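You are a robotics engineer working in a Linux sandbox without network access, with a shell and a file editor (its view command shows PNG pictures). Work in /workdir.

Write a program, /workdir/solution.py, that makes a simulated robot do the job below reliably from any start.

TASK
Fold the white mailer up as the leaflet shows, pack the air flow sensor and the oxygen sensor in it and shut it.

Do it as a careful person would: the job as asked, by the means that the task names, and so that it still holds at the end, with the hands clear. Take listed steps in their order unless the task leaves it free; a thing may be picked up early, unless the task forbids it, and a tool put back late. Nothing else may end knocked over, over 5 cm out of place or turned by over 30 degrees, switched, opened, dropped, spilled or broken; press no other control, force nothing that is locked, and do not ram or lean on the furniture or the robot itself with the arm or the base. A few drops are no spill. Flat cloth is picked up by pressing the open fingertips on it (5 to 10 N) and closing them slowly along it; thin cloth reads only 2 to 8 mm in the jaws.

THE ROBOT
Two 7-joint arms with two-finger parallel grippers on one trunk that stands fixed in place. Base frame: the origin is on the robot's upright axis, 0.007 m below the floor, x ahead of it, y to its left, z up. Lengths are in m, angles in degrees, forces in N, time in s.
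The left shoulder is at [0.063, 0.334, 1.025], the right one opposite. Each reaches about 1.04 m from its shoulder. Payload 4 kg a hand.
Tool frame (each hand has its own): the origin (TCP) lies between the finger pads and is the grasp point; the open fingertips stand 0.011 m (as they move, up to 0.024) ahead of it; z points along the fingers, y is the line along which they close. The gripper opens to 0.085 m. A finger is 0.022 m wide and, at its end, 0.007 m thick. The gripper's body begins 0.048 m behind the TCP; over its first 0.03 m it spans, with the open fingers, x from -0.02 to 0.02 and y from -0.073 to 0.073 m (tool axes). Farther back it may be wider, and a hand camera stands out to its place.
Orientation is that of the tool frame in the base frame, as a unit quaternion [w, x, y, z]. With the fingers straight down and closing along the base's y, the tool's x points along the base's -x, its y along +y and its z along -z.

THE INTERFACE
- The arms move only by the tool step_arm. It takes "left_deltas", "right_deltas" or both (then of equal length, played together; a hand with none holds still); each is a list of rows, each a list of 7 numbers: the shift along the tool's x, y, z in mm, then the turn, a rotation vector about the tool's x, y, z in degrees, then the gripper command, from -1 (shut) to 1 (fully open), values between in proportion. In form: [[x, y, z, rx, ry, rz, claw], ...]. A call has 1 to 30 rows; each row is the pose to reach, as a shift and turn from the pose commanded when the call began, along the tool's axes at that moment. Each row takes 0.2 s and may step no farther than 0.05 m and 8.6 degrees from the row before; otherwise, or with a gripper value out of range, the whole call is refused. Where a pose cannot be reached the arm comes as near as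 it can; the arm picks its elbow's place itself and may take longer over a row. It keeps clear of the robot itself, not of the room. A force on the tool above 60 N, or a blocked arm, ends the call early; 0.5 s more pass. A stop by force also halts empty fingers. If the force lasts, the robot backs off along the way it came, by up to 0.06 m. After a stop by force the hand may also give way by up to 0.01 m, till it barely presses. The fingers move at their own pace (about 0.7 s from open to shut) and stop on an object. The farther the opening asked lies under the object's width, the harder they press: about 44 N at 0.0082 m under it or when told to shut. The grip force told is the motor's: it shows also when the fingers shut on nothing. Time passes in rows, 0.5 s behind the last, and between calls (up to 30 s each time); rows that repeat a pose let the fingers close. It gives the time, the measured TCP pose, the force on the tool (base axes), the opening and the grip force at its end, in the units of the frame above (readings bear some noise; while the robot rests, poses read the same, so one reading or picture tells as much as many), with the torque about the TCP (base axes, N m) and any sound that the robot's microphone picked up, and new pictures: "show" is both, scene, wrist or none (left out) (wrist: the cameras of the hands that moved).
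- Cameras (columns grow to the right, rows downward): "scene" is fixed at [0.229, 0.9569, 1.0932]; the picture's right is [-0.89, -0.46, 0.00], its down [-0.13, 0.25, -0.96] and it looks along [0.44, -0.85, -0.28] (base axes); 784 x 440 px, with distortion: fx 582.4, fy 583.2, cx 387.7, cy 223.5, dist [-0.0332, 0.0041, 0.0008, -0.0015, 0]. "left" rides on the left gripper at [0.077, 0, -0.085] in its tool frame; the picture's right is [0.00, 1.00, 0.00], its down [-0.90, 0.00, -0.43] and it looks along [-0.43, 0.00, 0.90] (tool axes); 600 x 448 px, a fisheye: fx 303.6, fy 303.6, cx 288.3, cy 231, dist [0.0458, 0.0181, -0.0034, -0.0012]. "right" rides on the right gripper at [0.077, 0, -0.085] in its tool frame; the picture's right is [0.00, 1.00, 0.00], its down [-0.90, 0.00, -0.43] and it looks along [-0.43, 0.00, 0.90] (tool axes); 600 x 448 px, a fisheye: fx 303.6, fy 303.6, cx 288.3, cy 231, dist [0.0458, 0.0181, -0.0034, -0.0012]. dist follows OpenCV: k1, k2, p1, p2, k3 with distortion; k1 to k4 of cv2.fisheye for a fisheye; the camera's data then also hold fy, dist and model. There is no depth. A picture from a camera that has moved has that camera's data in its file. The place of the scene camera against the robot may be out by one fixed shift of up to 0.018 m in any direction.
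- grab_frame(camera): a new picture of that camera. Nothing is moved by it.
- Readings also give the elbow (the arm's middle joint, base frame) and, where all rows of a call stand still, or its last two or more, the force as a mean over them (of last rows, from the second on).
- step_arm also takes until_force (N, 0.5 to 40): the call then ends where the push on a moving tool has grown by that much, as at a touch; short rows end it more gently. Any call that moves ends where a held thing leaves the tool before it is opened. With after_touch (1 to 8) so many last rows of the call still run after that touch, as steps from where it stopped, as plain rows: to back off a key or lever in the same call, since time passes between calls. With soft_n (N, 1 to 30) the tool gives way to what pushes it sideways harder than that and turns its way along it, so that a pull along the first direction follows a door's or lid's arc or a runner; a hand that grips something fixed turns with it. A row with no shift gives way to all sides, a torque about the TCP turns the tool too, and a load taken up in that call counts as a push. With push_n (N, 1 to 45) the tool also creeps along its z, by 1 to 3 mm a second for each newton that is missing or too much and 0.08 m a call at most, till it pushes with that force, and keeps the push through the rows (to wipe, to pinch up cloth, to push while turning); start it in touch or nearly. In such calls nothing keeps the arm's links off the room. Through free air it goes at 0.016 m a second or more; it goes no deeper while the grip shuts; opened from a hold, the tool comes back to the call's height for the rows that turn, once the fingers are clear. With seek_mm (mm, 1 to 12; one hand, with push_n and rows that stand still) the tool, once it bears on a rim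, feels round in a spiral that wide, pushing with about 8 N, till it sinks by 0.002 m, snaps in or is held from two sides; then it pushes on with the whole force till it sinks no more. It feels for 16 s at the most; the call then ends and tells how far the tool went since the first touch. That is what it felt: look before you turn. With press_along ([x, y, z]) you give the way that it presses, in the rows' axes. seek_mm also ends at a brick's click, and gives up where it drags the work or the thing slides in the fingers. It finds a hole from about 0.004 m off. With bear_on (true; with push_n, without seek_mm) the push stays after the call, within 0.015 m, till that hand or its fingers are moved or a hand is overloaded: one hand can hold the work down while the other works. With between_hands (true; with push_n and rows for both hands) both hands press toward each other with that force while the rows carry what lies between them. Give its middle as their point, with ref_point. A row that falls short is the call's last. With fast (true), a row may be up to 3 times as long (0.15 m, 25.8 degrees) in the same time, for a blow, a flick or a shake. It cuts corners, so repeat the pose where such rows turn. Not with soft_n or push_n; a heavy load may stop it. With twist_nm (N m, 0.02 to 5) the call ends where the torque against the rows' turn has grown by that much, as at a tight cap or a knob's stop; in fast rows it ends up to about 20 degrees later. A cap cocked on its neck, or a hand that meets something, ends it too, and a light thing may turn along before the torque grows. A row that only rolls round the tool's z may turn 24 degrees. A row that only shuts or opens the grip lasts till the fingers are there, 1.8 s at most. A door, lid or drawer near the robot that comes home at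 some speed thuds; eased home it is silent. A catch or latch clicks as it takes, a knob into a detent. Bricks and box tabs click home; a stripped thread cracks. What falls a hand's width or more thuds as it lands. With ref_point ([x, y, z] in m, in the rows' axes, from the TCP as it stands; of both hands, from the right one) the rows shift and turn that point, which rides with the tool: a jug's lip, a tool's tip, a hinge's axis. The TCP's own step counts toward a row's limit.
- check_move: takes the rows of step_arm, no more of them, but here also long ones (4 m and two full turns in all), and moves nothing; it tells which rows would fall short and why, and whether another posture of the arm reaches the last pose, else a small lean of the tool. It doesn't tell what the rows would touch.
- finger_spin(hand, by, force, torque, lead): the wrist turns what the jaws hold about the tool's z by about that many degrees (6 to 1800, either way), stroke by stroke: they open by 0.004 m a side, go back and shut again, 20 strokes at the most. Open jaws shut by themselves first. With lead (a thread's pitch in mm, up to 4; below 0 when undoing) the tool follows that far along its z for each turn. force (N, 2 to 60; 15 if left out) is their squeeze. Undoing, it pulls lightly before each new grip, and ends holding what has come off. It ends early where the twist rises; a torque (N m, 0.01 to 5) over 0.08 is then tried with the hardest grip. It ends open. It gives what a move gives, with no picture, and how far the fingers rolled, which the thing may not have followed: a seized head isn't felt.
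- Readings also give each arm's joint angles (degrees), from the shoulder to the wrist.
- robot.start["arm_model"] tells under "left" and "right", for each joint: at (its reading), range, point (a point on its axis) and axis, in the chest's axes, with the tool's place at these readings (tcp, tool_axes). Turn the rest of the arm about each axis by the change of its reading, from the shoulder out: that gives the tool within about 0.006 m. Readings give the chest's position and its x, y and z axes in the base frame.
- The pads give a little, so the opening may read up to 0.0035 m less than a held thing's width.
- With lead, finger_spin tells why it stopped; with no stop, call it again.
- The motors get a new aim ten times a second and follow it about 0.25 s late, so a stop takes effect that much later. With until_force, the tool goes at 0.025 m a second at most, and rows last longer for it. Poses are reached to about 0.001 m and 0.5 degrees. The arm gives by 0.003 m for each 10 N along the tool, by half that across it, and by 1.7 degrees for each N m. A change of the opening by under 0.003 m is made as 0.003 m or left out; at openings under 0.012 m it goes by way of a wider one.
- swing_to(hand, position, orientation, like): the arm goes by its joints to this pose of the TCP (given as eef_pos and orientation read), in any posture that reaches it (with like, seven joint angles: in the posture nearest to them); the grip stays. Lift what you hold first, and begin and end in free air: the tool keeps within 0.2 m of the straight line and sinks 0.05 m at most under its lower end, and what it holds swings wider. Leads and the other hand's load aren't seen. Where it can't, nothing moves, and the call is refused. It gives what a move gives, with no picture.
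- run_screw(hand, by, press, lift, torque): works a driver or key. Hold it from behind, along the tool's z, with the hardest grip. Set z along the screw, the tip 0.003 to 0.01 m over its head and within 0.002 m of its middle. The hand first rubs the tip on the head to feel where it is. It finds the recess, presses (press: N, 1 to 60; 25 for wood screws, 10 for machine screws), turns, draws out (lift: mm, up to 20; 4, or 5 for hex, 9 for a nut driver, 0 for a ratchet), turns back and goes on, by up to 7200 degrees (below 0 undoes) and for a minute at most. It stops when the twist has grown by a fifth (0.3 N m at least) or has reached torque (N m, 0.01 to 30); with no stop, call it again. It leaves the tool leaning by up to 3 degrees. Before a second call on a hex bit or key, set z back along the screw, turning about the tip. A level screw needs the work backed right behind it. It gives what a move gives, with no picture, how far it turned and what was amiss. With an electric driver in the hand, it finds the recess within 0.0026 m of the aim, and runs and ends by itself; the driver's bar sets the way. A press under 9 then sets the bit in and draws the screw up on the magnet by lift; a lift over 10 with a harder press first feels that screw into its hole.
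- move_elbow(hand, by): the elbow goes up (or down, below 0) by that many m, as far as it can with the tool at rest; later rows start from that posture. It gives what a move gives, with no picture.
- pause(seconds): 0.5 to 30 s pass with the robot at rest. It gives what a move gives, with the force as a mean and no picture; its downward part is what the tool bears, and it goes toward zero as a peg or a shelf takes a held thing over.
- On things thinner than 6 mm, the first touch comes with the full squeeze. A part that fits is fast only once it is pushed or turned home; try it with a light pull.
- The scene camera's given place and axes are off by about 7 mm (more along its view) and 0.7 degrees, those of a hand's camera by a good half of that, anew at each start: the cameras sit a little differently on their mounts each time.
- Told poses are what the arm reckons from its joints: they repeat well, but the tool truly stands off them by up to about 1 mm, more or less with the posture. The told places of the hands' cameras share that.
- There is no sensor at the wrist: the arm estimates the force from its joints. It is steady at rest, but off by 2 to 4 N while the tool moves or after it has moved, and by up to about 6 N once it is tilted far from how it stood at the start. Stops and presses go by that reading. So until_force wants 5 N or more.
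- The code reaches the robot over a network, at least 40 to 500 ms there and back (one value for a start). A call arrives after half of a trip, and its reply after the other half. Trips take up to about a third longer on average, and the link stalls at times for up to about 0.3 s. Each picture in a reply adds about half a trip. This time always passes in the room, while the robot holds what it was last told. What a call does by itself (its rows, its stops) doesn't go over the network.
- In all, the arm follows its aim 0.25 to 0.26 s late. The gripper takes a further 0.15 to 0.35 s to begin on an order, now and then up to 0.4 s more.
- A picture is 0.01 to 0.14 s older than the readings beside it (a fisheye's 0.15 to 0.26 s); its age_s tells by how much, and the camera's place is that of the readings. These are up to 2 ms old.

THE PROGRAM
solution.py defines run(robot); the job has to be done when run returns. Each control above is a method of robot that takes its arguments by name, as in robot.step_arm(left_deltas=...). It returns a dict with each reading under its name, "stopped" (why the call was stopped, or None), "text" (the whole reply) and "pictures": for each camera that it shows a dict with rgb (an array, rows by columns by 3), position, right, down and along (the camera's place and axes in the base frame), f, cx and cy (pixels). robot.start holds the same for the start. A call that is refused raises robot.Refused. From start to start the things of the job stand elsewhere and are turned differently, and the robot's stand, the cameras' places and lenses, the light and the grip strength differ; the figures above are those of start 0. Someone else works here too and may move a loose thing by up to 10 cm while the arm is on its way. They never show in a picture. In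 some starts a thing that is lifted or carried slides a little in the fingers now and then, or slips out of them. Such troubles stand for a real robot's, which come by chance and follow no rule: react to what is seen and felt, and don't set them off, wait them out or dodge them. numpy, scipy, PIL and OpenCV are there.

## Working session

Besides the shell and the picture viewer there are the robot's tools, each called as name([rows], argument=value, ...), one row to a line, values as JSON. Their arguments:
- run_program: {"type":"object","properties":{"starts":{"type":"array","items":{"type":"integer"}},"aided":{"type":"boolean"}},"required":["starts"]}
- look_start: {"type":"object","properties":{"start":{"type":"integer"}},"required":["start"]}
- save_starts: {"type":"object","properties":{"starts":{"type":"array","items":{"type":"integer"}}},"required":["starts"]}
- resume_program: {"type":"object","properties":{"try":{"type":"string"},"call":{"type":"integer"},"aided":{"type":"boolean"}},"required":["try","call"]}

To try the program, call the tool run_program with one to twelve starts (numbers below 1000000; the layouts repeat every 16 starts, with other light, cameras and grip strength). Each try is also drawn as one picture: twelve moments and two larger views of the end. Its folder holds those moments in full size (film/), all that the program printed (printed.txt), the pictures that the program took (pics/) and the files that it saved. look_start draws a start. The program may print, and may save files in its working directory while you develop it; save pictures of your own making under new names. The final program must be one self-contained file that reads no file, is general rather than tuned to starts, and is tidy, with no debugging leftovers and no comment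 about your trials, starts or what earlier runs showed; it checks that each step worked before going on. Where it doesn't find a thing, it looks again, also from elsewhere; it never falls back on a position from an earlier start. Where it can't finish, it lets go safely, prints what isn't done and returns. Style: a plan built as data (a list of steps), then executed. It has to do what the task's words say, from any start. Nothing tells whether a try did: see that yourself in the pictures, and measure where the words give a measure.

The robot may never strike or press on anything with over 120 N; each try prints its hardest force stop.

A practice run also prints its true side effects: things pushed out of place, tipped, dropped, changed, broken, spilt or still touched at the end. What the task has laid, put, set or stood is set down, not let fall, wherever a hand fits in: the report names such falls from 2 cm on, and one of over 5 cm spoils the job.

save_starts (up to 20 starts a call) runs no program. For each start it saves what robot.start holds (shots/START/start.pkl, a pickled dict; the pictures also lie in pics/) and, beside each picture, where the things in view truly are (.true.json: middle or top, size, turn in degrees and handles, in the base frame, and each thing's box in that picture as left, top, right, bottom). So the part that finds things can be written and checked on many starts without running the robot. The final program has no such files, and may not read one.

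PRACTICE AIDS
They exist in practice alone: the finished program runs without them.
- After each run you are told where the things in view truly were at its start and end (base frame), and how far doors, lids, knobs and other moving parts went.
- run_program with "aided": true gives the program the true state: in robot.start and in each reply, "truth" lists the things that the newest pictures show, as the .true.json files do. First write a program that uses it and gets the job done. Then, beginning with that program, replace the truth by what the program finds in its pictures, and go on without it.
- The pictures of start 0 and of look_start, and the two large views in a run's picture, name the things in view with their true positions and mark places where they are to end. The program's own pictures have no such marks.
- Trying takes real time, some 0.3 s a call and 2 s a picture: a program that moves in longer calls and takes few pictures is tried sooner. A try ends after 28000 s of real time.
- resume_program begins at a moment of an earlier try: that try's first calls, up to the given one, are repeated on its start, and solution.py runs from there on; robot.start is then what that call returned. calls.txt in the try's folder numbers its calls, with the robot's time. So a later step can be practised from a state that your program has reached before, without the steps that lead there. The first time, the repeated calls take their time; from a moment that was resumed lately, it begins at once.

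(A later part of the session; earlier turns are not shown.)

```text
truly, parts that move: white mailer right inner wall turns from 90 (shut) to 0 (open) degrees: -0 at the start, -0 to 104.4 on the way, 86.7 at the end; white mailer left lid wing turns from 90 (shut) to 0 (open) degrees: 0 at the start, 0 to 165.6 on the way, 98.4 at the end; white mailer right wall top turns from 90 (shut) to 0 (open) degrees: -0 at the start, -0.1 to 99.6 on the way, 92.6 at the end; white mailer tuck flap turns from 90 (shut) to 0 (open) degrees: -0 at the start, -0 to 115.4 on the way, 88.1 at the end; white mailer right outer wall turns from 90 (shut) to 0 (open) degrees: -0 at the start, -0 to 90.4 on the way, 89.5 at the end; white mailer right back ear turns from 90 (shut) to 0 (open) degrees: 0 at the start, -1.4 to 146.9 on the way, 89.5 at the end; white mailer lid turns from 90 (shut) to 0 (open) degrees: -0 at the start, -1.4 to 91.5 on the way, 91.5 at the end; white mailer left back ear turns from 90 (shut) to 0 (open) degrees: 0 at the start, -1.4 to 151.6 on the way, 89.5 at the end
Trouble in the step 'move the air flow sensor out of the way': the fingers landed on the air flow sensor

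start 43: the program ran to its end; ended at 774 s after 413 calls; force stops 0; side effects: none; picture: runs/052_start43/film.png
truly, at the start (base frame, m): white mailer middle [0.566, 0.042, 0.743], turned 68.0 degrees; air flow sensor middle [0.637, -0.221, 0.75], turned 104.0 degrees; white mailer inside top [0.562, 0.044, 0.744], turned 68.0 degrees; oxygen sensor middle [0.591, 0.412, 0.752], turned -102.0 degrees; white mailer left inner wall middle [0.498, -0.121, 0.743], turned to 0.0 degrees (shut 90.0, open 0.0); white mailer left wall top middle [0.51, -0.092, 0.743], turned to -0.0 degrees (shut 90.0, open 0.0); white mailer left outer wall middle [0.523, -0.062, 0.743], turned to -0.0 degrees (shut 90.0, open 0.0); white mailer left front ear middle [0.6, -0.083, 0.743], turned to -0.0 degrees (shut 90.0, open 0.0); white mailer left back ear middle [0.454, -0.022, 0.743], turned to 0.0 degrees (shut 90.0, open 0.0); white mailer front wall middle [0.64, 0.012, 0.743], turned to 0.0 degrees (shut 90.0, open 0.0); white mailer right lid wing middle [0.454, 0.189, 0.743], turned to 0.0 degrees (shut 90.0, open 0.0); white mailer right back ear middle [0.532, 0.167, 0.743], turned to 0.0 degrees (shut 90.0, open 0.0); white mailer left lid wing middle [0.383, 0.017, 0.743], turned to 0.0 degrees (shut 90.0, open 0.0); white mailer back wall middle [0.491, 0.073, 0.743], turned to -0.0 degrees (shut 90.0, open 0.0); white mailer right inner wall middle [0.633, 0.205, 0.743], turned to -0.0 degrees (shut 90.0, open 0.0); white mailer right wall top middle [0.621, 0.176, 0.743], turned to -0.0 degrees (shut 90.0, open 0.0)
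truly, at the end (base frame, m): white mailer left wall top middle [0.552, 0.082, 0.801], turned to 89.8 degrees (shut 90.0, open 0.0); white mailer right wall top middle [0.552, -0.079, 0.801], turned to 82.2 degrees (shut 90.0, open 0.0); white mailer left outer wall middle [0.552, 0.085, 0.772], turned to 89.5 degrees (shut 90.0, open 0.0); white mailer right outer wall middle [0.552, -0.082, 0.772], turned to 89.6 degrees (shut 90.0, open 0.0); white mailer left lid wing middle [0.552, 0.071, 0.78], turned to 96.3 degrees (shut 90.0, open 0.0); white mailer left inner wall middle [0.552, 0.078, 0.772], turned to 89.5 degrees (shut 90.0, open 0.0); white mailer right inner wall middle [0.552, -0.075, 0.773], turned to 97.0 degrees (shut 90.0, open 0.0); white mailer right lid wing middle [0.552, -0.068, 0.78], turned to 97.5 degrees (shut 90.0, open 0.0); white mailer lid middle [0.552, 0.001, 0.8], turned to 89.2 degrees (shut 90.0, open 0.0); white mailer back wall middle [0.603, 0.001, 0.772], turned to 90.9 degrees (shut 90.0, open 0.0); white mailer front wall middle [0.5, 0.002, 0.771], turned to 89.3 degrees (shut 90.0, open 0.0)
truly, parts that move: white mailer left inner wall turns from 90 (shut) to 0 (open) degrees: 0 at the start, 0 to 105.6 on the way, 89.5 at the end; white mailer left wall top turns from 90 (shut) to 0 (open) degrees: -0 at the start, -0.2 to 99.6 on the way, 89.8 at the end; white mailer left outer wall turns from 90 (shut) to 0 (open) degrees: -0 at the start, -0 to 90.4 on the way, 89.5 at the end; white mailer left front ear turns from 90 (shut) to 0 (open) degrees: -0 at the start, -1.1 to 153.6 on the way, 89.4 at the end; white mailer left back ear turns from 90 (shut) to 0 (open) degrees: 0 at the start, -1.6 to 153.1 on the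 way, 89.4 at the end; white mailer front wall turns from 90 (shut) to 0 (open) degrees: 0 at the start, 0 to 134.8 on the way, 89.3 at the end; white mailer right lid wing turns from 90 (shut) to 0 (open) degrees: 0 at the start, -1.1 to 164.5 on the way, 97.5 at the end; white mailer right back ear turns from 90 (shut) to 0 (open) degrees: 0 at the start, -1.4 to 148.2 on the way, 89.5 at the end

start 44: the program ran to its end; ended at 950 s after 458 calls; force stops 0; side effects: none; picture: runs/052_start44/film.png
truly, at the start (base frame, m): white mailer middle [0.633, 0.043, 0.744], turned 144.0 degrees; air flow sensor middle [0.767, -0.412, 0.751], turned -71.0 degrees; white mailer inside top [0.63, 0.04, 0.745], turned 144.0 degrees; oxygen sensor middle [0.49, 0.348, 0.753], turned -9.0 degrees; white mailer right inner wall middle [0.49, 0.146, 0.744], turned to -0.0 degrees (shut 90.0, open 0.0); white mailer right wall top middle [0.515, 0.128, 0.744], turned to -0.0 degrees (shut 90.0, open 0.0); white mailer right outer wall middle [0.541, 0.109, 0.744], turned to -0.0 degrees (shut 90.0, open 0.0); white mailer right front ear middle [0.596, 0.167, 0.744], turned to -0.0 degrees (shut 90.0, open 0.0); white mailer right back ear middle [0.503, 0.039, 0.744], turned to 0.0 degrees (shut 90.0, open 0.0); white mailer front wall middle [0.68, 0.108, 0.744], turned to 0.0 degrees (shut 90.0, open 0.0); white mailer back wall middle [0.586, -0.022, 0.744], turned to -0.0 degrees (shut 90.0, open 0.0); white mailer right lid wing middle [0.464, -0.032, 0.744], turned to 0.0 degrees (shut 90.0, open 0.0); white mailer lid middle [0.54, -0.086, 0.744], turned to -0.0 degrees (shut 90.0, open 0.0); white mailer left front ear middle [0.762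, 0.048, 0.744], turned to -0.0 degrees (shut 90.0, open 0.0); white mailer left outer wall middle [0.724, -0.022, 0.744], turned to -0.0 degrees (shut 90.0, open 0.0); white mailer left back ear middle [0.67, -0.081, 0.744], turned to 0.0 degrees (shut 90.0, open 0.0)
truly, at the end (base frame, m): white mailer left wall top middle [0.561, 0.083, 0.802], turned to 90.4 degrees (shut 90.0, open 0.0); white mailer right wall top middle [0.562, -0.078, 0.802], turned to 89.4 degrees (shut 90.0, open 0.0); white mailer left outer wall middle [0.561, 0.086, 0.773], turned to 89.5 degrees (shut 90.0, open 0.0); white mailer right outer wall middle [0.562, -0.081, 0.773], turned to 89.5 degrees (shut 90.0, open 0.0); white mailer left inner wall middle [0.561, 0.079, 0.773], turned to 88.8 degrees (shut 90.0, open 0.0); white mailer left lid wing middle [0.562, 0.072, 0.778], turned to 95.1 degrees (shut 90.0, open 0.0); white mailer right inner wall middle [0.562, -0.074, 0.774], turned to 89.9 degrees (shut 90.0, open 0.0); white mailer right lid wing middle [0.563, -0.066, 0.779], turned to 100.0 degrees (shut 90.0, open 0.0); white mailer lid middle [0.562, 0.002, 0.799], turned to 91.4 degrees (shut 90.0, open 0.0); white mailer tuck flap middle [0.513, 0.002, 0.772], turned to 88.1 degrees (shut 90.0, open 0.0); white mailer front wall middle [0.51, 0.002, 0.772], turned to 89.3 degrees (shut 90.0, open 0.0); white mailer back wall middle [0.612, 0.003, 0.773], turned to 91.2 degrees (shut 90.0, open 0.0)
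truly, parts that move: white mailer right inner wall turns from 90 (shut) to 0 (open) degrees: -0 at the start, -0 to 109.1 on the way, 89.9 at the end; white mailer right wall top turns from 90 (shut) to 0 (open) degrees: -0 at the start, -0.1 to 99.6 on the way, 89.4 at the end; white mailer right outer wall turns from 90 (shut) to 0 (open) degrees: -0 at the start, -0 to 90.4 on the way, 89.5 at the end; white mailer right front ear turns from 90 (shut) to 0 (open) degrees: -0 at the start, -1.2 to 150.8 on the way, 89.4 at the end; white mailer right back ear turns from 90 (shut) to 0 (open) degrees: 0 at the start, -1.1 to 146.8 on the way, 89.5 at the end; white mailer front wall turns from 90 (shut) to 0 (open) degrees: 0 at the start, 0 to 134.9 on the way, 89.3 at the end; white mailer back wall turns from 90 (shut) to 0 (open) degrees: -0 at the start, -0 to 91.2 on the way, 91.2 at the end; white mailer right lid wing turns from 90 (shut) to 0 (open) degrees: 0 at the start, 0 to 168 on the way, 100 at the end
Trouble in the step 'move the oxygen sensor out of the way': the fingers missed the oxygen sensor
Trouble in the step 'raise the lid off the bench': the fingers of the holding hand gave way

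start 45: the program ran to its end; ended at 827 s after 399 calls; force stops 0; side effects: none; picture: runs/052_start45/film.png
truly, at the start (base frame, m): white mailer middle [0.622, -0.295, 0.733], turned -9.0 degrees; air flow sensor middle [0.546, -0.469, 0.741], turned 123.0 degrees; white mailer inside top [0.622, -0.291, 0.735], turned -9.0 degrees; oxygen sensor middle [0.637, 0.16, 0.743], turned 47.0 degrees; white mailer left front ear middle [0.508, -0.356, 0.733], turned to -0.0 degrees (shut 90.0, open 0.0); white mailer left wall top middle [0.479, -0.271, 0.733], turned to -0.0 degrees (shut 90.0, open 0.0); white mailer left inner wall middle [0.448, -0.266, 0.733], turned to -0.0 degrees (shut 90.0, open 0.0); white mailer front wall middle [0.608, -0.374, 0.733], turned to 0.0 degrees (shut 90.0, open 0.0); white mailer left outer wall middle [0.511, -0.276, 0.733], turned to -0.0 degrees (shut 90.0, open 0.0); white mailer left lid wing middle [0.556, -0.122, 0.733], turned to 0.0 degrees (shut 90.0, open 0.0); white mailer left back ear middle [0.533, -0.2, 0.733], turned to 0.0 degrees (shut 90.0, open 0.0); white mailer right front ear middle [0.71, -0.389, 0.733], turned to -0.0 degrees (shut 90.0, open 0.0); white mailer back wall middle [0.635, -0.215, 0.733], turned to -0.0 degrees (shut 90.0, open 0.0); white mailer right outer wall middle [0.733, -0.313, 0.733], turned to -0.0 degrees (shut 90.0, open 0.0); white mailer tuck flap middle [0.66, -0.063, 0.733], turned to -0.0 degrees (shut 90.0, open 0.0); white mailer lid middle [0.648, -0.137, 0.733], turned to -0.0 degrees (shut 90.0, open 0.0)
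truly, at the end (base frame, m): white mailer right wall top middle [0.55, -0.08, 0.791], turned to 94.6 degrees (shut 90.0, open 0.0); white mailer left wall top middle [0.551, 0.08, 0.792], turned to 82.9 degrees (shut 90.0, open 0.0); white mailer right outer wall middle [0.55, -0.083, 0.763], turned to 89.5 degrees (shut 90.0, open 0.0); white mailer left outer wall middle [0.552, 0.084, 0.763], turned to 89.6 degrees (shut 90.0, open 0.0); white mailer left inner wall middle [0.551, 0.076, 0.764], turned to 96.3 degrees (shut 90.0, open 0.0); white mailer right inner wall middle [0.55, -0.076, 0.763], turned to 84.7 degrees (shut 90.0, open 0.0); white mailer right lid wing middle [0.551, -0.069, 0.768], turned to 97.6 degrees (shut 90.0, open 0.0); white mailer lid middle [0.551, 0.0, 0.789], turned to 91.5 degrees (shut 90.0, open 0.0); white mailer back wall middle [0.602, 0.0, 0.762], turned to 91.1 degrees (shut 90.0, open 0.0); white mailer front wall middle [0.499, 0.0, 0.762], turned to 89.3 degrees (shut 90.0, open 0.0)
truly, parts that move: white mailer left front ear turns from 90 (shut) to 0 (open) degrees: -0 at the start, -1.6 to 151.8 on the way, 89.4 at the end; white mailer left wall top turns from 90 (shut) to 0 (open) degrees: -0 at the start, -0.3 to 99.5 on the way, 82.9 at the end; white mailer left inner wall turns from 90 (shut) to 0 (open) degrees: -0 at the start, -0 to 109.2 on the way, 96.3 at the end; white mailer front wall turns from 90 (shut) to 0 (open) degrees: 0 at the start, 0 to 135.1 on the way, 89.3 at the end; white mailer left outer wall turns from 90 (shut) to 0 (open) degrees: -0 at the start, -0 to 90.4 on the way, 89.6 at the end; white mailer left lid wing turns from 90 (shut) to 0 (open) degrees: 0 at the start, 0 to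 163 on the way, 95.8 at the end; white mailer left back ear turns from 90 (shut) to 0 (open) degrees: 0 at the start, -1.3 to 150 on the way, 89.5 at the end; white mailer right front ear turns from 90 (shut) to 0 (open) degrees: -0 at the start, -1.6 to 148.9 on the way, 89.4 at the end

start 46: the program ran to its end; ended at 858 s after 433 calls; force stops 0; side effects: none; picture: runs/052_start46/film.png
truly, at the start (base frame, m): white mailer middle [0.642, -0.181, 0.734], turned 31.0 degrees; air flow sensor middle [0.74, -0.378, 0.742], turned 105.0 degrees; white mailer inside top [0.64, -0.177, 0.736], turned 31.0 degrees; oxygen sensor middle [0.703, 0.193, 0.744], turned -160.0 degrees; white mailer tuck flap middle [0.52, 0.02, 0.734], turned to -0.0 degrees (shut 90.0, open 0.0); white mailer lid middle [0.559, -0.045, 0.734], turned to -0.0 degrees (shut 90.0, open 0.0); white mailer left lid wing middle [0.479, -0.093, 0.734], turned to 0.0 degrees (shut 90.0, open 0.0); white mailer right lid wing middle [0.638, 0.004, 0.734], turned to 0.0 degrees (shut 90.0, open 0.0); white mailer back wall middle [0.6, -0.112, 0.734], turned to -0.0 degrees (shut 90.0, open 0.0); white mailer left back ear middle [0.514, -0.167, 0.734], turned to 0.0 degrees (shut 90.0, open 0.0); white mailer right back ear middle [0.688, -0.06, 0.734], turned to 0.0 degrees (shut 90.0, open 0.0); white mailer left outer wall middle [0.546, -0.239, 0.734], turned to -0.0 degrees (shut 90.0, open 0.0); white mailer left wall top middle [0.519, -0.256, 0.734], turned to -0.0 degrees (shut 90.0, open 0.0); white mailer left inner wall middle [0.492, -0.273, 0.734], turned to -0.0 degrees (shut 90.0, open 0.0); white mailer right outer wall middle [0.738, -0.122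, 0.734], turned to -0.0 degrees (shut 90.0, open 0.0); white mailer right wall top middle [0.766, -0.105, 0.734], turned to -0.0 degrees (shut 90.0, open 0.0)
truly, at the end (base frame, m): white mailer left wall top middle [0.551, 0.082, 0.792], turned to 89.1 degrees (shut 90.0, open 0.0); white mailer right wall top middle [0.55, -0.078, 0.792], turned to 91.2 degrees (shut 90.0, open 0.0); white mailer left outer wall middle [0.551, 0.086, 0.764], turned to 89.5 degrees (shut 90.0, open 0.0); white mailer right outer wall middle [0.55, -0.082, 0.764], turned to 89.5 degrees (shut 90.0, open 0.0); white mailer left inner wall middle [0.551, 0.078, 0.764], turned to 90.2 degrees (shut 90.0, open 0.0); white mailer right inner wall middle [0.55, -0.074, 0.764], turned to 88.1 degrees (shut 90.0, open 0.0); white mailer right lid wing middle [0.551, -0.068, 0.769], turned to 95.3 degrees (shut 90.0, open 0.0); white mailer lid middle [0.551, 0.002, 0.79], turned to 91.4 degrees (shut 90.0, open 0.0); white mailer back wall middle [0.601, 0.001, 0.763], turned to 91.2 degrees (shut 90.0, open 0.0); white mailer front wall middle [0.499, 0.003, 0.763], turned to 89.2 degrees (shut 90.0, open 0.0)
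truly, parts that move: white mailer tuck flap turns from 90 (shut) to 0 (open) degrees: -0 at the start, -0 to 121.5 on the way, 88.1 at the end; white mailer lid turns from 90 (shut) to 0 (open) degrees: -0 at the start, -0.6 to 91.4 on the way, 91.4 at the end; white mailer left lid wing turns from 90 (shut) to 0 (open) degrees: 0 at the start, 0 to 163.7 on the way, 96.9 at the end; white mailer right lid wing turns from 90 (shut) to 0 (open) degrees: 0 at the start, -1.1 to 163.4 on the way, 95.3 at the end; white mailer back wall turns from 90 (shut) to 0 (open) degrees: -0 at the start, -0 to 91.2 on the way, 91.2 at the end; white mailer left back ear turns from 90 (shut) to 0 (open) degrees: 0 at the start, -1 to 151.9 on the way, 89.4 at the end; white mailer right back ear turns from 90 (shut) to 0 (open) degrees: 0 at the start, -1 to 146 on the way, 89.5 at the end; white mailer left outer wall turns from 90 (shut) to 0 (open) degrees: -0 at the start, -0 to 90.4 on the way, 89.5 at the end
Trouble in the step 'move the air flow sensor out of the way': the fingers landed on the air flow sensor

start 47: the program ran to its end; ended at 740 s after 377 calls; force stops 0; side effects: none; picture: runs/052_start47/film.png
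truly, at the start (base frame, m): white mailer middle [0.633, 0.034, 0.734], turned 174.0 degrees; air flow sensor middle [0.579, -0.407, 0.742], turned -94.0 degrees; white mailer inside top [0.633, 0.03, 0.736], turned 174.0 degrees; oxygen sensor middle [0.662, 0.229, 0.744], turned -103.0 degrees; white mailer right lid wing middle [0.523, -0.115, 0.734], turned to 0.0 degrees (shut 90.0, open 0.0); white mailer right inner wall middle [0.458, 0.053, 0.734], turned to -0.0 degrees (shut 90.0, open 0.0); white mailer right front ear middle [0.54, 0.124, 0.734], turned to -0.0 degrees (shut 90.0, open 0.0); white mailer right wall top middle [0.489, 0.05, 0.734], turned to -0.0 degrees (shut 90.0, open 0.0); white mailer right outer wall middle [0.521, 0.046, 0.734], turned to -0.0 degrees (shut 90.0, open 0.0); white mailer right back ear middle [0.523, -0.034, 0.734], turned to 0.0 degrees (shut 90.0, open 0.0); white mailer tuck flap middle [0.608, -0.199, 0.734], turned to -0.0 degrees (shut 90.0, open 0.0); white mailer lid middle [0.616, -0.125, 0.734], turned to -0.0 degrees (shut 90.0, open 0.0); white mailer front wall middle [0.642, 0.114, 0.734], turned to 0.0 degrees (shut 90.0, open 0.0); white mailer back wall middle [0.624, -0.046, 0.734], turned to -0.0 degrees (shut 90.0, open 0.0); white mailer left lid wing middle [0.708, -0.135, 0.734], turned to 0.0 degrees (shut 90.0, open 0.0)
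truly, at the end (base frame, m): white mailer right wall top middle [0.556, -0.082, 0.792], turned to 92.0 degrees (shut 90.0, open 0.0); white mailer left wall top middle [0.556, 0.079, 0.792], turned to 91.0 degrees (shut 90.0, open 0.0); white mailer right outer wall middle [0.556, -0.085, 0.764], turned to 89.5 degrees (shut 90.0, open 0.0); white mailer left outer wall middle [0.556, 0.082, 0.764], turned to 89.5 degrees (shut 90.0, open 0.0); white mailer right inner wall middle [0.556, -0.078, 0.764], turned to 87.3 degrees (shut 90.0, open 0.0); white mailer right lid wing middle [0.557, -0.071, 0.769], turned to 97.1 degrees (shut 90.0, open 0.0); white mailer left inner wall middle [0.556, 0.075, 0.764], turned to 88.3 degrees (shut 90.0, open 0.0); white mailer left lid wing middle [0.557, 0.068, 0.769], turned to 96.8 degrees (shut 90.0, open 0.0); white mailer lid middle [0.556, -0.002, 0.79], turned to 91.4 degrees (shut 90.0, open 0.0); white mailer back wall middle [0.607, -0.001, 0.764], turned to 91.2 degrees (shut 90.0, open 0.0); white mailer front wall middle [0.504, -0.002, 0.763], turned to 89.2 degrees (shut 90.0, open 0.0)
truly, parts that move: white mailer right lid wing turns from 90 (shut) to 0 (open) degrees: 0 at the start, -1.2 to 164 on the way, 97.1 at the end; white mailer right inner wall turns from 90 (shut) to 0 (open) degrees: -0 at the start, -0.1 to 107.6 on the way, 87.3 at the end; white mailer right front ear turns from 90 (shut) to 0 (open) degrees: -0 at the start, -0.3 to 149.3 on the way, 89.4 at the end; white mailer right wall top turns from 90 (shut) to 0 (open) degrees: -0 at the start, -0.1 to 99.7 on the way, 92 at the end; white mailer right outer wall turns from 90 (shut) to 0 (open) degrees: -0 at the start, -0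 to 90.4 on the way, 89.5 at the end; white mailer right back ear turns from 90 (shut) to 0 (open) degrees: 0 at the start, -1.4 to 146.3 on the way, 89.5 at the end; white mailer tuck flap turns from 90 (shut) to 0 (open) degrees: -0 at the start, -0 to 115.5 on the way, 88.1 at the end; white mailer lid turns from 90 (shut) to 0 (open) degrees: -0 at the start, -0.7 to 91.4 on the way, 91.4 at the end

start 48: the program ran to its end; ended at 828 s after 414 calls; force stops 0; side effects: none; picture: runs/052_start48/film.png
truly, at the start (base frame, m): white mailer middle [0.538, 0.216, 0.749], turned -48.0 degrees; air flow sensor middle [0.629, -0.16, 0.756], turned 28.0 degrees; white mailer inside top [0.541, 0.219, 0.75], turned -48.0 degrees; oxygen sensor middle [0.621, 0.55, 0.758], turned -50.0 degrees; white mailer left back ear middle [0.527, 0.345, 0.749], turned to 0.0 degrees (shut 90.0, open 0.0); white mailer left inner wall middle [0.419, 0.346, 0.749], turned to -0.0 degrees (shut 90.0, open 0.0); white mailer left wall top middle [0.44, 0.323, 0.749], turned to -0.0 degrees (shut 90.0, open 0.0); white mailer left lid wing middle [0.593, 0.392, 0.749], turned to 0.0 degrees (shut 90.0, open 0.0); white mailer left outer wall middle [0.462, 0.299, 0.749], turned to -0.0 degrees (shut 90.0, open 0.0); white mailer back wall middle [0.597, 0.27, 0.749], turned to -0.0 degrees (shut 90.0, open 0.0); white mailer lid middle [0.655, 0.324, 0.749], turned to -0.0 degrees (shut 90.0, open 0.0); white mailer left front ear middle [0.41, 0.238, 0.749], turned to -0.0 degrees (shut 90.0, open 0.0); white mailer tuck flap middle [0.711, 0.374, 0.749], turned to -0.0 degrees (shut 90.0, open 0.0); white mailer front wall middle [0.478, 0.162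, 0.749], turned to 0.0 degrees (shut 90.0, open 0.0); white mailer right lid wing middle [0.718, 0.255, 0.749], turned to 0.0 degrees (shut 90.0, open 0.0); white mailer right back ear middle [0.665, 0.194, 0.749], turned to 0.0 degrees (shut 90.0, open 0.0)
truly, at the end (base frame, m): white mailer left wall top middle [0.548, 0.082, 0.807], turned to 90.7 degrees (shut 90.0, open 0.0); white mailer right wall top middle [0.558, -0.078, 0.807], turned to 88.6 degrees (shut 90.0, open 0.0); white mailer left outer wall middle [0.548, 0.085, 0.778], turned to 89.5 degrees (shut 90.0, open 0.0); white mailer right outer wall middle [0.558, -0.082, 0.778], turned to 89.5 degrees (shut 90.0, open 0.0); white mailer left inner wall middle [0.549, 0.078, 0.778], turned to 88.6 degrees (shut 90.0, open 0.0); white mailer left lid wing middle [0.55, 0.072, 0.783], turned to 95.1 degrees (shut 90.0, open 0.0); white mailer right inner wall middle [0.557, -0.074, 0.779], turned to 90.7 degrees (shut 90.0, open 0.0); white mailer right lid wing middle [0.558, -0.068, 0.783], turned to 94.6 degrees (shut 90.0, open 0.0); white mailer lid middle [0.553, 0.002, 0.804], turned to 91.5 degrees (shut 90.0, open 0.0); white mailer back wall middle [0.604, 0.005, 0.778], turned to 91.1 degrees (shut 90.0, open 0.0); white mailer front wall middle [0.501, -0.001, 0.777], turned to 89.3 degrees (shut 90.0, open 0.0); leaflet middle [0.979, 0.27, 0.88], turned -90.0 degrees
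truly, parts that move: white mailer left back ear turns from 90 (shut) to 0 (open) degrees: 0 at the start, -1.7 to 150.9 on the way, 89.4 at the end; white mailer left inner wall turns from 90 (shut) to 0 (open) degrees: -0 at the start, -0 to 109.5 on the way, 88.6 at the end; white mailer left wall top turns from 90 (shut) to 0 (open) degrees: -0 at the start, -0.2 to 99.4 on the way, 90.7 at the end; white mailer left lid wing turns from 90 (shut) to 0 (open) degrees: 0 at the start, 0 to 168.8 on the way, 95.1 at the end; white mailer left outer wall turns from 90 (shut) to 0 (open) degrees: -0 at the start, -0 to 90.4 on the way, 89.5 at the end; white mailer back wall turns from 90 (shut) to 0 (open) degrees: -0 at the start, -0 to 91.1 on the way, 91.1 at the end; white mailer lid turns from 90 (shut) to 0 (open) degrees: -0 at the start, -0.6 to 91.5 on the way, 91.5 at the end; white mailer left front ear turns from 90 (shut) to 0 (open) degrees: -0 at the start, -1.8 to 156.7 on the way, 89.5 at the end

start 49: the program ran to its end; ended at 832 s after 395 calls; force stops 0; side effects: none; picture: runs/052_start49/film.png
truly, at the start (base frame, m): white mailer middle [0.625, -0.139, 0.751], turned 21.0 degrees; air flow sensor middle [0.682, -0.414, 0.759], turned -133.0 degrees; white mailer inside top [0.623, -0.136, 0.752], turned 21.0 degrees; oxygen sensor middle [0.851, 0.069, 0.76], turned -122.0 degrees; white mailer tuck flap middle [0.539, 0.079, 0.751], turned to -0.0 degrees (shut 90.0, open 0.0); white mailer left front ear middle [0.558, -0.25, 0.751], turned to -0.0 degrees (shut 90.0, open 0.0); white mailer left lid wing middle [0.48, -0.024, 0.751], turned to 0.0 degrees (shut 90.0, open 0.0); white mailer lid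 middle [0.567, 0.009, 0.751], turned to -0.0 degrees (shut 90.0, open 0.0); white mailer left inner wall middle [0.461, -0.204, 0.751], turned to -0.0 degrees (shut 90.0, open 0.0); white mailer left wall top middle [0.49, -0.192, 0.751], turned to -0.0 degrees (shut 90.0, open 0.0); white mailer left outer wall middle [0.52, -0.18, 0.751], turned to -0.0 degrees (shut 90.0, open 0.0); white mailer front wall middle [0.654, -0.214, 0.751], turned to 0.0 degrees (shut 90.0, open 0.0); white mailer right lid wing middle [0.653, 0.043, 0.751], turned to 0.0 degrees (shut 90.0, open 0.0); white mailer left back ear middle [0.501, -0.103, 0.751], turned to 0.0 degrees (shut 90.0, open 0.0); white mailer back wall middle [0.595, -0.064, 0.751], turned to -0.0 degrees (shut 90.0, open 0.0); white mailer right back ear middle [0.691, -0.028, 0.751], turned to 0.0 degrees (shut 90.0, open 0.0)
truly, at the end (base frame, m): white mailer right wall top middle [0.573, -0.083, 0.809], turned to 90.7 degrees (shut 90.0, open 0.0); white mailer left wall top middle [0.569, 0.077, 0.809], turned to 86.5 degrees (shut 90.0, open 0.0); white mailer right outer wall middle [0.573, -0.087, 0.78], turned to 89.5 degrees (shut 90.0, open 0.0); white mailer right inner wall middle [0.573, -0.08, 0.781], turned to 88.6 degrees (shut 90.0, open 0.0); white mailer left outer wall middle [0.569, 0.08, 0.78], turned to 89.5 degrees (shut 90.0, open 0.0); white mailer right lid wing middle [0.574, -0.072, 0.786], turned to 97.4 degrees (shut 90.0, open 0.0); white mailer left inner wall middle [0.569, 0.073, 0.781], turned to 92.7 degrees (shut 90.0, open 0.0); white mailer lid middle [0.572, -0.003, 0.807], turned to 91.5 degrees (shut 90.0, open 0.0); white mailer front wall middle [0.519, -0.005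, 0.78], turned to 89.3 degrees (shut 90.0, open 0.0); white mailer back wall middle [0.622, -0.002, 0.78], turned to 91.1 degrees (shut 90.0, open 0.0)
truly, parts that move: white mailer tuck flap turns from 90 (shut) to 0 (open) degrees: -0 at the start, -0 to 115.9 on the way, 88.1 at the end; white mailer left front ear turns from 90 (shut) to 0 (open) degrees: -0 at the start, -1.3 to 151.6 on the way, 89.4 at the end; white mailer left lid wing turns from 90 (shut) to 0 (open) degrees: 0 at the start, 0 to 168.7 on the way, 99.9 at the end; white mailer lid turns from 90 (shut) to 0 (open) degrees: -0 at the start, -0.4 to 91.5 on the way, 91.5 at the end; white mailer left inner wall turns from 90 (shut) to 0 (open) degrees: -0 at the start, -0 to 106 on the way, 92.7 at the end; white mailer left wall top turns from 90 (shut) to 0 (open) degrees: -0 at the start, -0.3 to 99 on the way, 86.5 at the end; white mailer left outer wall turns from 90 (shut) to 0 (open) degrees: -0 at the start, -0 to 90.4 on the way, 89.5 at the end; white mailer front wall turns from 90 (shut) to 0 (open) degrees: 0 at the start, 0 to 134.9 on the way, 89.3 at the end

start 50: the program ran to its end; ended at 784 s after 402 calls; force stops 0; side effects: none; picture: runs/052_start50/film.png
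truly, at the start (base frame, m): white mailer middle [0.618, -0.078, 0.744], turned -102.0 degrees; air flow sensor middle [0.535, -0.387, 0.752], turned 153.0 degrees; white mailer inside top [0.622, -0.079, 0.746], turned -102.0 degrees; oxygen sensor middle [0.491, 0.224, 0.754], turned -114.0 degrees; white mailer left front ear middle [0.561, 0.038, 0.744], turned to -0.0 degrees (shut 90.0, open 0.0); white mailer left inner wall middle [0.654, 0.094, 0.744], turned to -0.0 degrees (shut 90.0, open 0.0); white mailer left wall top middle [0.647, 0.064, 0.744], turned to -0.0 degrees (shut 90.0, open 0.0); white mailer left outer wall middle [0.641, 0.032, 0.744], turned to -0.0 degrees (shut 90.0, open 0.0); white mailer right inner wall middle [0.582, -0.251, 0.744], turned to -0.0 degrees (shut 90.0, open 0.0); white mailer right front ear middle [0.519, -0.162, 0.744], turned to -0.0 degrees (shut 90.0, open 0.0); white mailer front wall middle [0.539, -0.062, 0.744], turned to 0.0 degrees (shut 90.0, open 0.0); white mailer right wall top middle [0.588, -0.22, 0.744], turned to -0.0 degrees (shut 90.0, open 0.0); white mailer right outer wall middle [0.595, -0.188, 0.744], turned to -0.0 degrees (shut 90.0, open 0.0); white mailer left back ear middle [0.716, 0.006, 0.744], turned to 0.0 degrees (shut 90.0, open 0.0); white mailer right back ear middle [0.674, -0.195, 0.744], turned to 0.0 degrees (shut 90.0, open 0.0); white mailer back wall middle [0.697, -0.095, 0.744], turned to -0.0 degrees (shut 90.0, open 0.0)
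truly, at the end (base frame, m): white mailer left wall top middle [0.552, 0.081, 0.802], turned to 89.9 degrees (shut 90.0, open 0.0); white mailer right wall top middle [0.554, -0.08, 0.803], turned to 85.3 degrees (shut 90.0, open 0.0); white mailer left outer wall middle [0.552, 0.084, 0.774], turned to 89.5 degrees (shut 90.0, open 0.0); white mailer right outer wall middle [0.554, -0.083, 0.774], turned to 89.5 degrees (shut 90.0, open 0.0); white mailer left inner wall middle [0.552, 0.077, 0.774], turned to 89.4 degrees (shut 90.0, open 0.0); white mailer left lid wing middle [0.553, 0.07, 0.78], turned to 95.5 degrees (shut 90.0, open 0.0); white mailer right inner wall middle [0.554, -0.076, 0.775], turned to 94.0 degrees (shut 90.0, open 0.0); white mailer right lid wing middle [0.554, -0.07, 0.78], turned to 95.4 degrees (shut 90.0, open 0.0); white mailer lid middle [0.553, 0.0, 0.801], turned to 90.3 degrees (shut 90.0, open 0.0); white mailer back wall middle [0.604, 0.001, 0.774], turned to 91.2 degrees (shut 90.0, open 0.0); white mailer tuck flap middle [0.504, 0.0, 0.774], turned to 89.3 degrees (shut 90.0, open 0.0); white mailer front wall middle [0.501, 0.0, 0.773], turned to 89.2 degrees (shut 90.0, open 0.0)
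truly, parts that move: white mailer left front ear turns from 90 (shut) to 0 (open) degrees: -0 at the start, -1 to 155 on the way, 89.4 at the end; white mailer left inner wall turns from 90 (shut) to 0 (open) degrees: -0 at the start, -0 to 110.4 on the way, 89.4 at the end; white mailer left wall top turns from 90 (shut) to 0 (open) degrees: -0 at the start, -0.3 to 98.8 on the way, 89.9 at the end; white mailer left outer wall turns from 90 (shut) to 0 (open) degrees: -0 at the start, -0.1 to 90.4 on the way, 89.5 at the end; white mailer right inner wall turns from 90 (shut) to 0 (open) degrees: -0 at the start, -0 to 103.9 on the way, 94 at the end; white mailer right front ear turns from 90 (shut) to 0 (open) degrees: -0 at the start, -1 to 150.2 on the way, 89.4 at the end; white mailer front wall turns from 90 (shut) to 0 (open) degrees: 0 at the start, 0 to 134.8 on the way, 89.2 at the end; white mailer right wall top turns from 90 (shut) to 0 (open) degrees: -0 at the start, -0.2 to 99.6 on the way, 85.3 at the end

start 28: the program ran to its end; ended at 1161 s after 492 calls; force stops 0; side effects: none; picture: runs/052_start28/film.png
truly, at the start (base frame, m): white mailer middle [0.633, 0.043, 0.744], turned 144.0 degrees; air flow sensor middle [0.767, -0.412, 0.751], turned -71.0 degrees; white mailer inside top [0.63, 0.04, 0.745], turned 144.0 degrees; oxygen sensor middle [0.49, 0.348, 0.753], turned -9.0 degrees; white mailer right inner wall middle [0.49, 0.146, 0.744], turned to -0.0 degrees (shut 90.0, open 0.0); white mailer right wall top middle [0.515, 0.128, 0.744], turned to -0.0 degrees (shut 90.0, open 0.0); white mailer right front ear middle [0.596, 0.167, 0.744], turned to -0.0 degrees (shut 90.0, open 0.0);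 white mailer right outer wall middle [0.541, 0.109, 0.744], turned to -0.0 degrees (shut 90.0, open 0.0); white mailer right back ear middle [0.503, 0.039, 0.744], turned to 0.0 degrees (shut 90.0, open 0.0); white mailer front wall middle [0.68, 0.108, 0.744], turned to 0.0 degrees (shut 90.0, open 0.0); white mailer right lid wing middle [0.464, -0.032, 0.744], turned to 0.0 degrees (shut 90.0, open 0.0); white mailer back wall middle [0.586, -0.022, 0.744], turned to -0.0 degrees (shut 90.0, open 0.0); white mailer lid middle [0.54, -0.086, 0.744], turned to -0.0 degrees (shut 90.0, open 0.0); white mailer left front ear middle [0.762, 0.048, 0.744], turned to -0.0 degrees (shut 90.0, open 0.0); white mailer left outer wall middle [0.724, -0.022, 0.744], turned to -0.0 degrees (shut 90.0, open 0.0); white mailer left back ear middle [0.67, -0.081, 0.744], turned to 0.0 degrees (shut 90.0, open 0.0)
truly, at the end (base frame, m): white mailer right wall top middle [0.557, -0.08, 0.802], turned to 87.9 degrees (shut 90.0, open 0.0); white mailer left wall top middle [0.554, 0.081, 0.802], turned to 85.8 degrees (shut 90.0, open 0.0); white mailer right outer wall middle [0.557, -0.083, 0.773], turned to 89.5 degrees (shut 90.0, open 0.0); white mailer left outer wall middle [0.554, 0.084, 0.773], turned to 89.5 degrees (shut 90.0, open 0.0); white mailer right inner wall middle [0.557, -0.076, 0.774], turned to 91.4 degrees (shut 90.0, open 0.0); white mailer left inner wall middle [0.554, 0.077, 0.774], turned to 93.5 degrees (shut 90.0, open 0.0); white mailer right lid wing middle [0.558, -0.069, 0.778], turned to 95.8 degrees (shut 90.0, open 0.0); white mailer lid middle [0.556, 0.001, 0.799], turned to 91.4 degrees (shut 90.0, open 0.0); white mailer front wall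 middle [0.504, 0.0, 0.772], turned to 89.3 degrees (shut 90.0, open 0.0); white mailer back wall middle [0.607, 0.002, 0.773], turned to 91.1 degrees (shut 90.0, open 0.0)
truly, parts that move: white mailer right inner wall turns from 90 (shut) to 0 (open) degrees: -0 at the start, -0 to 109 on the way, 91.4 at the end; white mailer right wall top turns from 90 (shut) to 0 (open) degrees: -0 at the start, -0.2 to 99.3 on the way, 87.9 at the end; white mailer right front ear turns from 90 (shut) to 0 (open) degrees: -0 at the start, -2.9 to 148.9 on the way, 89.4 at the end; white mailer right outer wall turns from 90 (shut) to 0 (open) degrees: -0 at the start, -0 to 90.4 on the way, 89.5 at the end; white mailer right back ear turns from 90 (shut) to 0 (open) degrees: 0 at the start, -1 to 145.9 on the way, 89.4 at the end; white mailer front wall turns from 90 (shut) to 0 (open) degrees: 0 at the start, 0 to 136 on the way, 89.3 at the end; white mailer right lid wing turns from 90 (shut) to 0 (open) degrees: 0 at the start, -1.2 to 163.6 on the way, 95.8 at the end; white mailer back wall turns from 90 (shut) to 0 (open) degrees: -0 at the start, -0 to 92.3 on the way, 91.1 at the end
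Trouble in the step 'move the air flow sensor out of the way': the fingers landed on the air flow sensor
Trouble in the step 'roll the left side over its ears': the mailer has shifted in the fingers
```

```bash
cd /workdir; grep 'STEP 9' -A16 runs/052_start41/log.txt | cut -c1-220; echo; grep 'STEP 9' -A8 runs/052_start44/log.txt | cut -c1-220; echo; for s in 41 44; do grep -E 'bear|hold' runs/052_start$s/joints.txt | cut -c1-160 | head -24; done
```

```text
STEP 9 raise the lid off the bench t=185.8
  look 0.94 #19 box [554.8  -0.1 745. ] -89.7 err [ 0.2 -0.1  0. ] 0.1 F=79
  peek TROUBLE the fingers of the holding hand gave way #20 t=212.2 L[ 2.4  1.6 30.8] R[ 3.3  1.3 -0.7] box [557.3   0.  744.4] -90.0 t0 F=78 B=25 Lo=1 Lt=1 lid=8 wR=12
  look 0.81 #21 box [549.4  -3.9 745. ] -95.4 err [-1.2  0.6 -9.2] 0.0 F=84(+6) eLF=3(+3)
  look 0.92 #22 box [552.7  -1.1 745. ] -90.1 err [-1.1 -0.1 -6. ] 0.0 F=82(+5) B=1(-7) eLF=3(+3) eRF=3(+3) Ro=3(+3)
  peek TROUBLE the fingers of the holding hand gave way #23 t=250.5 L[ 2.   1.7 27.4] R[ 3.5  0.2 -1.7] box [558.6   0.  744.3] -90.0 t0 F=78 B=26 eLB=1 Lo=1 Lt=1 lid=7 wR=12
  look 0.80 #24 box [549.8  -4.  745. ] -95.8 err [ -1.3   0.5 -10.5] -0.1 F=86(+7) eLF=3(+3) Lt=3(+2) Li=3(+2) eRF=3(+3) Ro=3(+3)
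  look 0.91 #25 box [553.   -0.9 745. ] -90.1 err [-1.3 -0.1 -7.2] 0.1 F=83(+6) B=0(-9) eLF=3(+3) Lt=3(+2) Li=3(+2) eRF=4(+4) Ro=3(+3)
  peek TROUBLE the fingers of the holding hand gave way #26 t=288.1 L[ 1.7  2.5 27.8] R[ 2.2 -2.  -1.5] box [558.7  -0.1 744.5] -90.4 t0 F=78 B=26 eLB=1 Lo=1 lid=7 wR=11
  look 0.78 #27 box [550.2  -4.4 745. ] -96.2 err [ -1.7   0.8 -11.8] 0.1 F=87(+8) eLF=3(+4) Lt=3(+3) Li=4(+3) eRF=3(+3)
  look 0.89 #28 box [552.9  -0.7 745. ] -90.1 err [-1.4  0.1 -8.1] 0.0 F=84(+7) B=0(-9) eLF=3(+4) Lt=3(+2) Li=3(+2) Ro=3(+3)
  peek bent #28 t=335.9 L[-0.2  3.3 30.3] R[ 4.3 -1.6  0.4] box [559.1   0.3 744.3] -90.4 t0 F=78 B=84 Lo=1 lid=9 wR=4
  look 0.97 #29 box [559.6   0.8 745. ] -90.4 err [0.6 0.8 0.7] 0.0 F=78? B=33? wR=3
STEP 10 fold the back wall t=349.1
  peek bent #29 t=373.1 L[-2.6  2.1 26. ] R[3.3 0.2 0.7] box [559.    0.  744.7] -90.5 t0 F=78 eLB=-2 lid=10 wR=6 tuck=1
  look 0.95 #30 box [559.4   0.6 745. ] -90.4 err [0.4 0.6 0.3] 0.0 F=78? B=78? wR=6
STEP 11 fold the right ears in t=385.2

STEP 9 raise the lid off the bench t=262.0
  look 0.95 #22 box [554.6  -0.1 744. ] -89.9 err [-0.2 -0.1  0.1] 0.1 F=79
  peek TROUBLE the fingers of the holding hand gave way #23 t=291.0 L[ 5.5  0.4 30. ] R[-0.6 -2.3 -0.3] box [555.3  -1.2 743.8] -90.1 t0 F=79 B=25 eLF=-1 eRF=-1 Lo=1 Lt=1 lid=9 wR=12
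  look 0.80 #24 box [547.1  -4.4 744. ] -94.9 err [-1.2  0.5 -9.7] -0.0 F=85(+6)
  look 0.92 #25 box [551.5  -0.7 744. ] -90.3 err [-1.8 -0.3 -6.7] 0.0 F=82(+5) B=0(-8) Lt=3(+2) Li=3(+2) eRF=3(+4) Ro=4(+4)
  peek bent #25 t=343.1 L[ 3.9  2.1 28.2] R[1.2 0.1 2.5] box [557.    0.1 743.8] -90.0 t0 F=79 B=84 eLF=-1 eRF=-1 Lo=1 lid=9 wR=1
  look 0.97 #26 box [557.    0.4 744. ] -90.1 err [0.  0.4 0.1] -0.1 F=79? B=36?
STEP 10 fold the back wall t=356.7
  peek bent #26 t=381.6 L[-2.   0.3 26.3] R[-0.6  0.5  3. ] box [556.8  -0.1 743.9] -90.1 t0 F=79 eLF=-1 eRF=-1 eLB=-1 lid=10 wR=2 tuck=1

148.7 step hold/enter/call L17 [20,58,-21,68,16,62,-36] w85 f[1,2,1]
150.0 step fold_front/hold/call L2 [20,59,-21,69,16,61,-37] w85 f[0,2,1]
150.9 step hold/bear/call L2 [20,59,-21,70,16,60,-37] w86 f[-2,2,17]
208.8 step hold/enter/call L16 [9,67,-56,73,56,67,110] w85 f[0,1,4]
210.2 step raise_back/hold/call L2 [9,67,-55,74,57,66,109] w85 f[-1,1,3]
211.1 step hold/bear/call L2 [9,67,-55,74,57,65,109] w86 f[2,0,11]
247.2 step hold/enter/call L16 [9,66,-54,74,54,66,111] w85 f[0,0,1]
248.5 step raise_back/hold/call L2 [10,66,-54,74,55,65,110] w85 f[-1,1,3]
249.5 step hold/bear/call L2 [10,66,-53,75,55,64,110] w86 f[3,0,11]
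284.6 step hold/enter/call L16 [8,69,-60,73,60,69,109] w85 f[0,0,2]
286.0 step raise_back/hold/call L2 [8,69,-60,74,60,69,109] w85 f[-1,2,3]
287.0 step hold/bear/call L2 [8,69,-59,74,61,68,108] w86 f[2,1,12]
321.4 step hold/enter/call L16 [8,68,-59,73,59,69,109] w85 f[-1,1,2]
322.9 step raise_back/hold/call L2 [8,69,-58,73,59,68,109] w85 f[0,2,4]
323.9 step hold/bear/call L2 [8,69,-58,74,59,67,108] w86 f[1,2,15]
351.6 step hold/enter/call L6 [-28,62,-53,93,32,41,62] w60 f[0,1,1]
353.0 step fold_back/hold/call L2 [-28,62,-53,93,32,40,62] w60 f[-1,2,2]
354.0 step hold/bear/call L2 [-28,63,-52,94,32,39,62] w60 f[-2,2,20]
387.6 step hold/enter/call L6 [-28,61,-53,94,31,40,62] w61 f[-1,0,1]
389.0 step fold_ears/hold/call L2 [-28,62,-52,94,31,39,63] w61 f[-1,2,2]
390.5 step hold/bear/call L2 [-28,62,-52,94,31,38,62] w60 f[-2,0,22]
441.1 step hold/enter/call R6 [-31,65,-58,95,39,40,56] w60 f[1,0,1]
442.3 step fold_ears/hold/call R2 [-31,65,-58,95,39,40,56] w60 f[3,1,2]
443.2 step hold/bear/call R2 [-31,65,-58,96,40,39,56] w61 f[0,0,20]
222.7 step hold/enter/call L17 [20,54,-21,80,15,54,-49] w85 f[0,1,-1]
224.1 step fold_front/hold/call L2 [20,54,-21,80,15,53,-49] w85 f[0,2,0]
225.2 step hold/bear/call L2 [20,54,-21,81,15,52,-49] w86 f[-1,1,17]
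287.2 step hold/enter/call L16 [7,70,-62,73,62,71,108] w85 f[1,2,4]
288.6 step raise_back/hold/call L2 [7,70,-62,74,62,70,107] w85 f[2,2,3]
289.8 step hold/bear/call L2 [7,70,-61,74,63,69,107] w86 f[6,-1,10]
328.2 step hold/enter/call L16 [8,69,-61,74,61,70,108] w85 f[1,0,2]
329.7 step raise_back/hold/call L2 [8,70,-61,74,61,69,108] w85 f[0,1,4]
330.8 step hold/bear/call L2 [8,70,-60,75,62,68,107] w86 f[4,1,16]
360.6 step hold/enter/call L6 [-29,63,-55,94,35,41,59] w61 f[1,2,0]
362.1 step fold_back/hold/call L2 [-29,63,-55,94,35,40,59] w61 f[0,1,2]
363.7 step hold/bear/call L2 [-29,63,-54,94,35,40,59] w53 f[-3,3,23]
400.1 step hold/enter/call L6 [-29,62,-54,95,34,39,59] w60 f[0,2,1]
401.7 step fold_ears/hold/call L2 [-29,63,-54,95,34,39,59] w60 f[1,2,1]
402.8 step hold/bear/call L2 [-29,63,-53,95,34,38,59] w62 f[0,1,18]
458.4 step hold/enter/call R6 [-28,62,-53,94,31,39,62] w60 f[0,0,1]
459.9 step fold_ears/hold/call R2 [-28,62,-52,94,31,39,63] w60 f[-1,0,2]
461.1 step hold/bear/call R2 [-28,62,-52,95,31,38,63] w61 f[-1,2,20]
902.1 step hold/enter/call L27 [9,42,-6,90,-21,43,-89] w39 f[0,1,-1]
903.6 step lower_lid/hold/call L2 [9,43,-7,90,-21,42,-89] w39 f[1,1,1]
904.8 step hold/bear/call L2 [8,43,-7,91,-22,41,-88] w40 f[1,0,15]
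```

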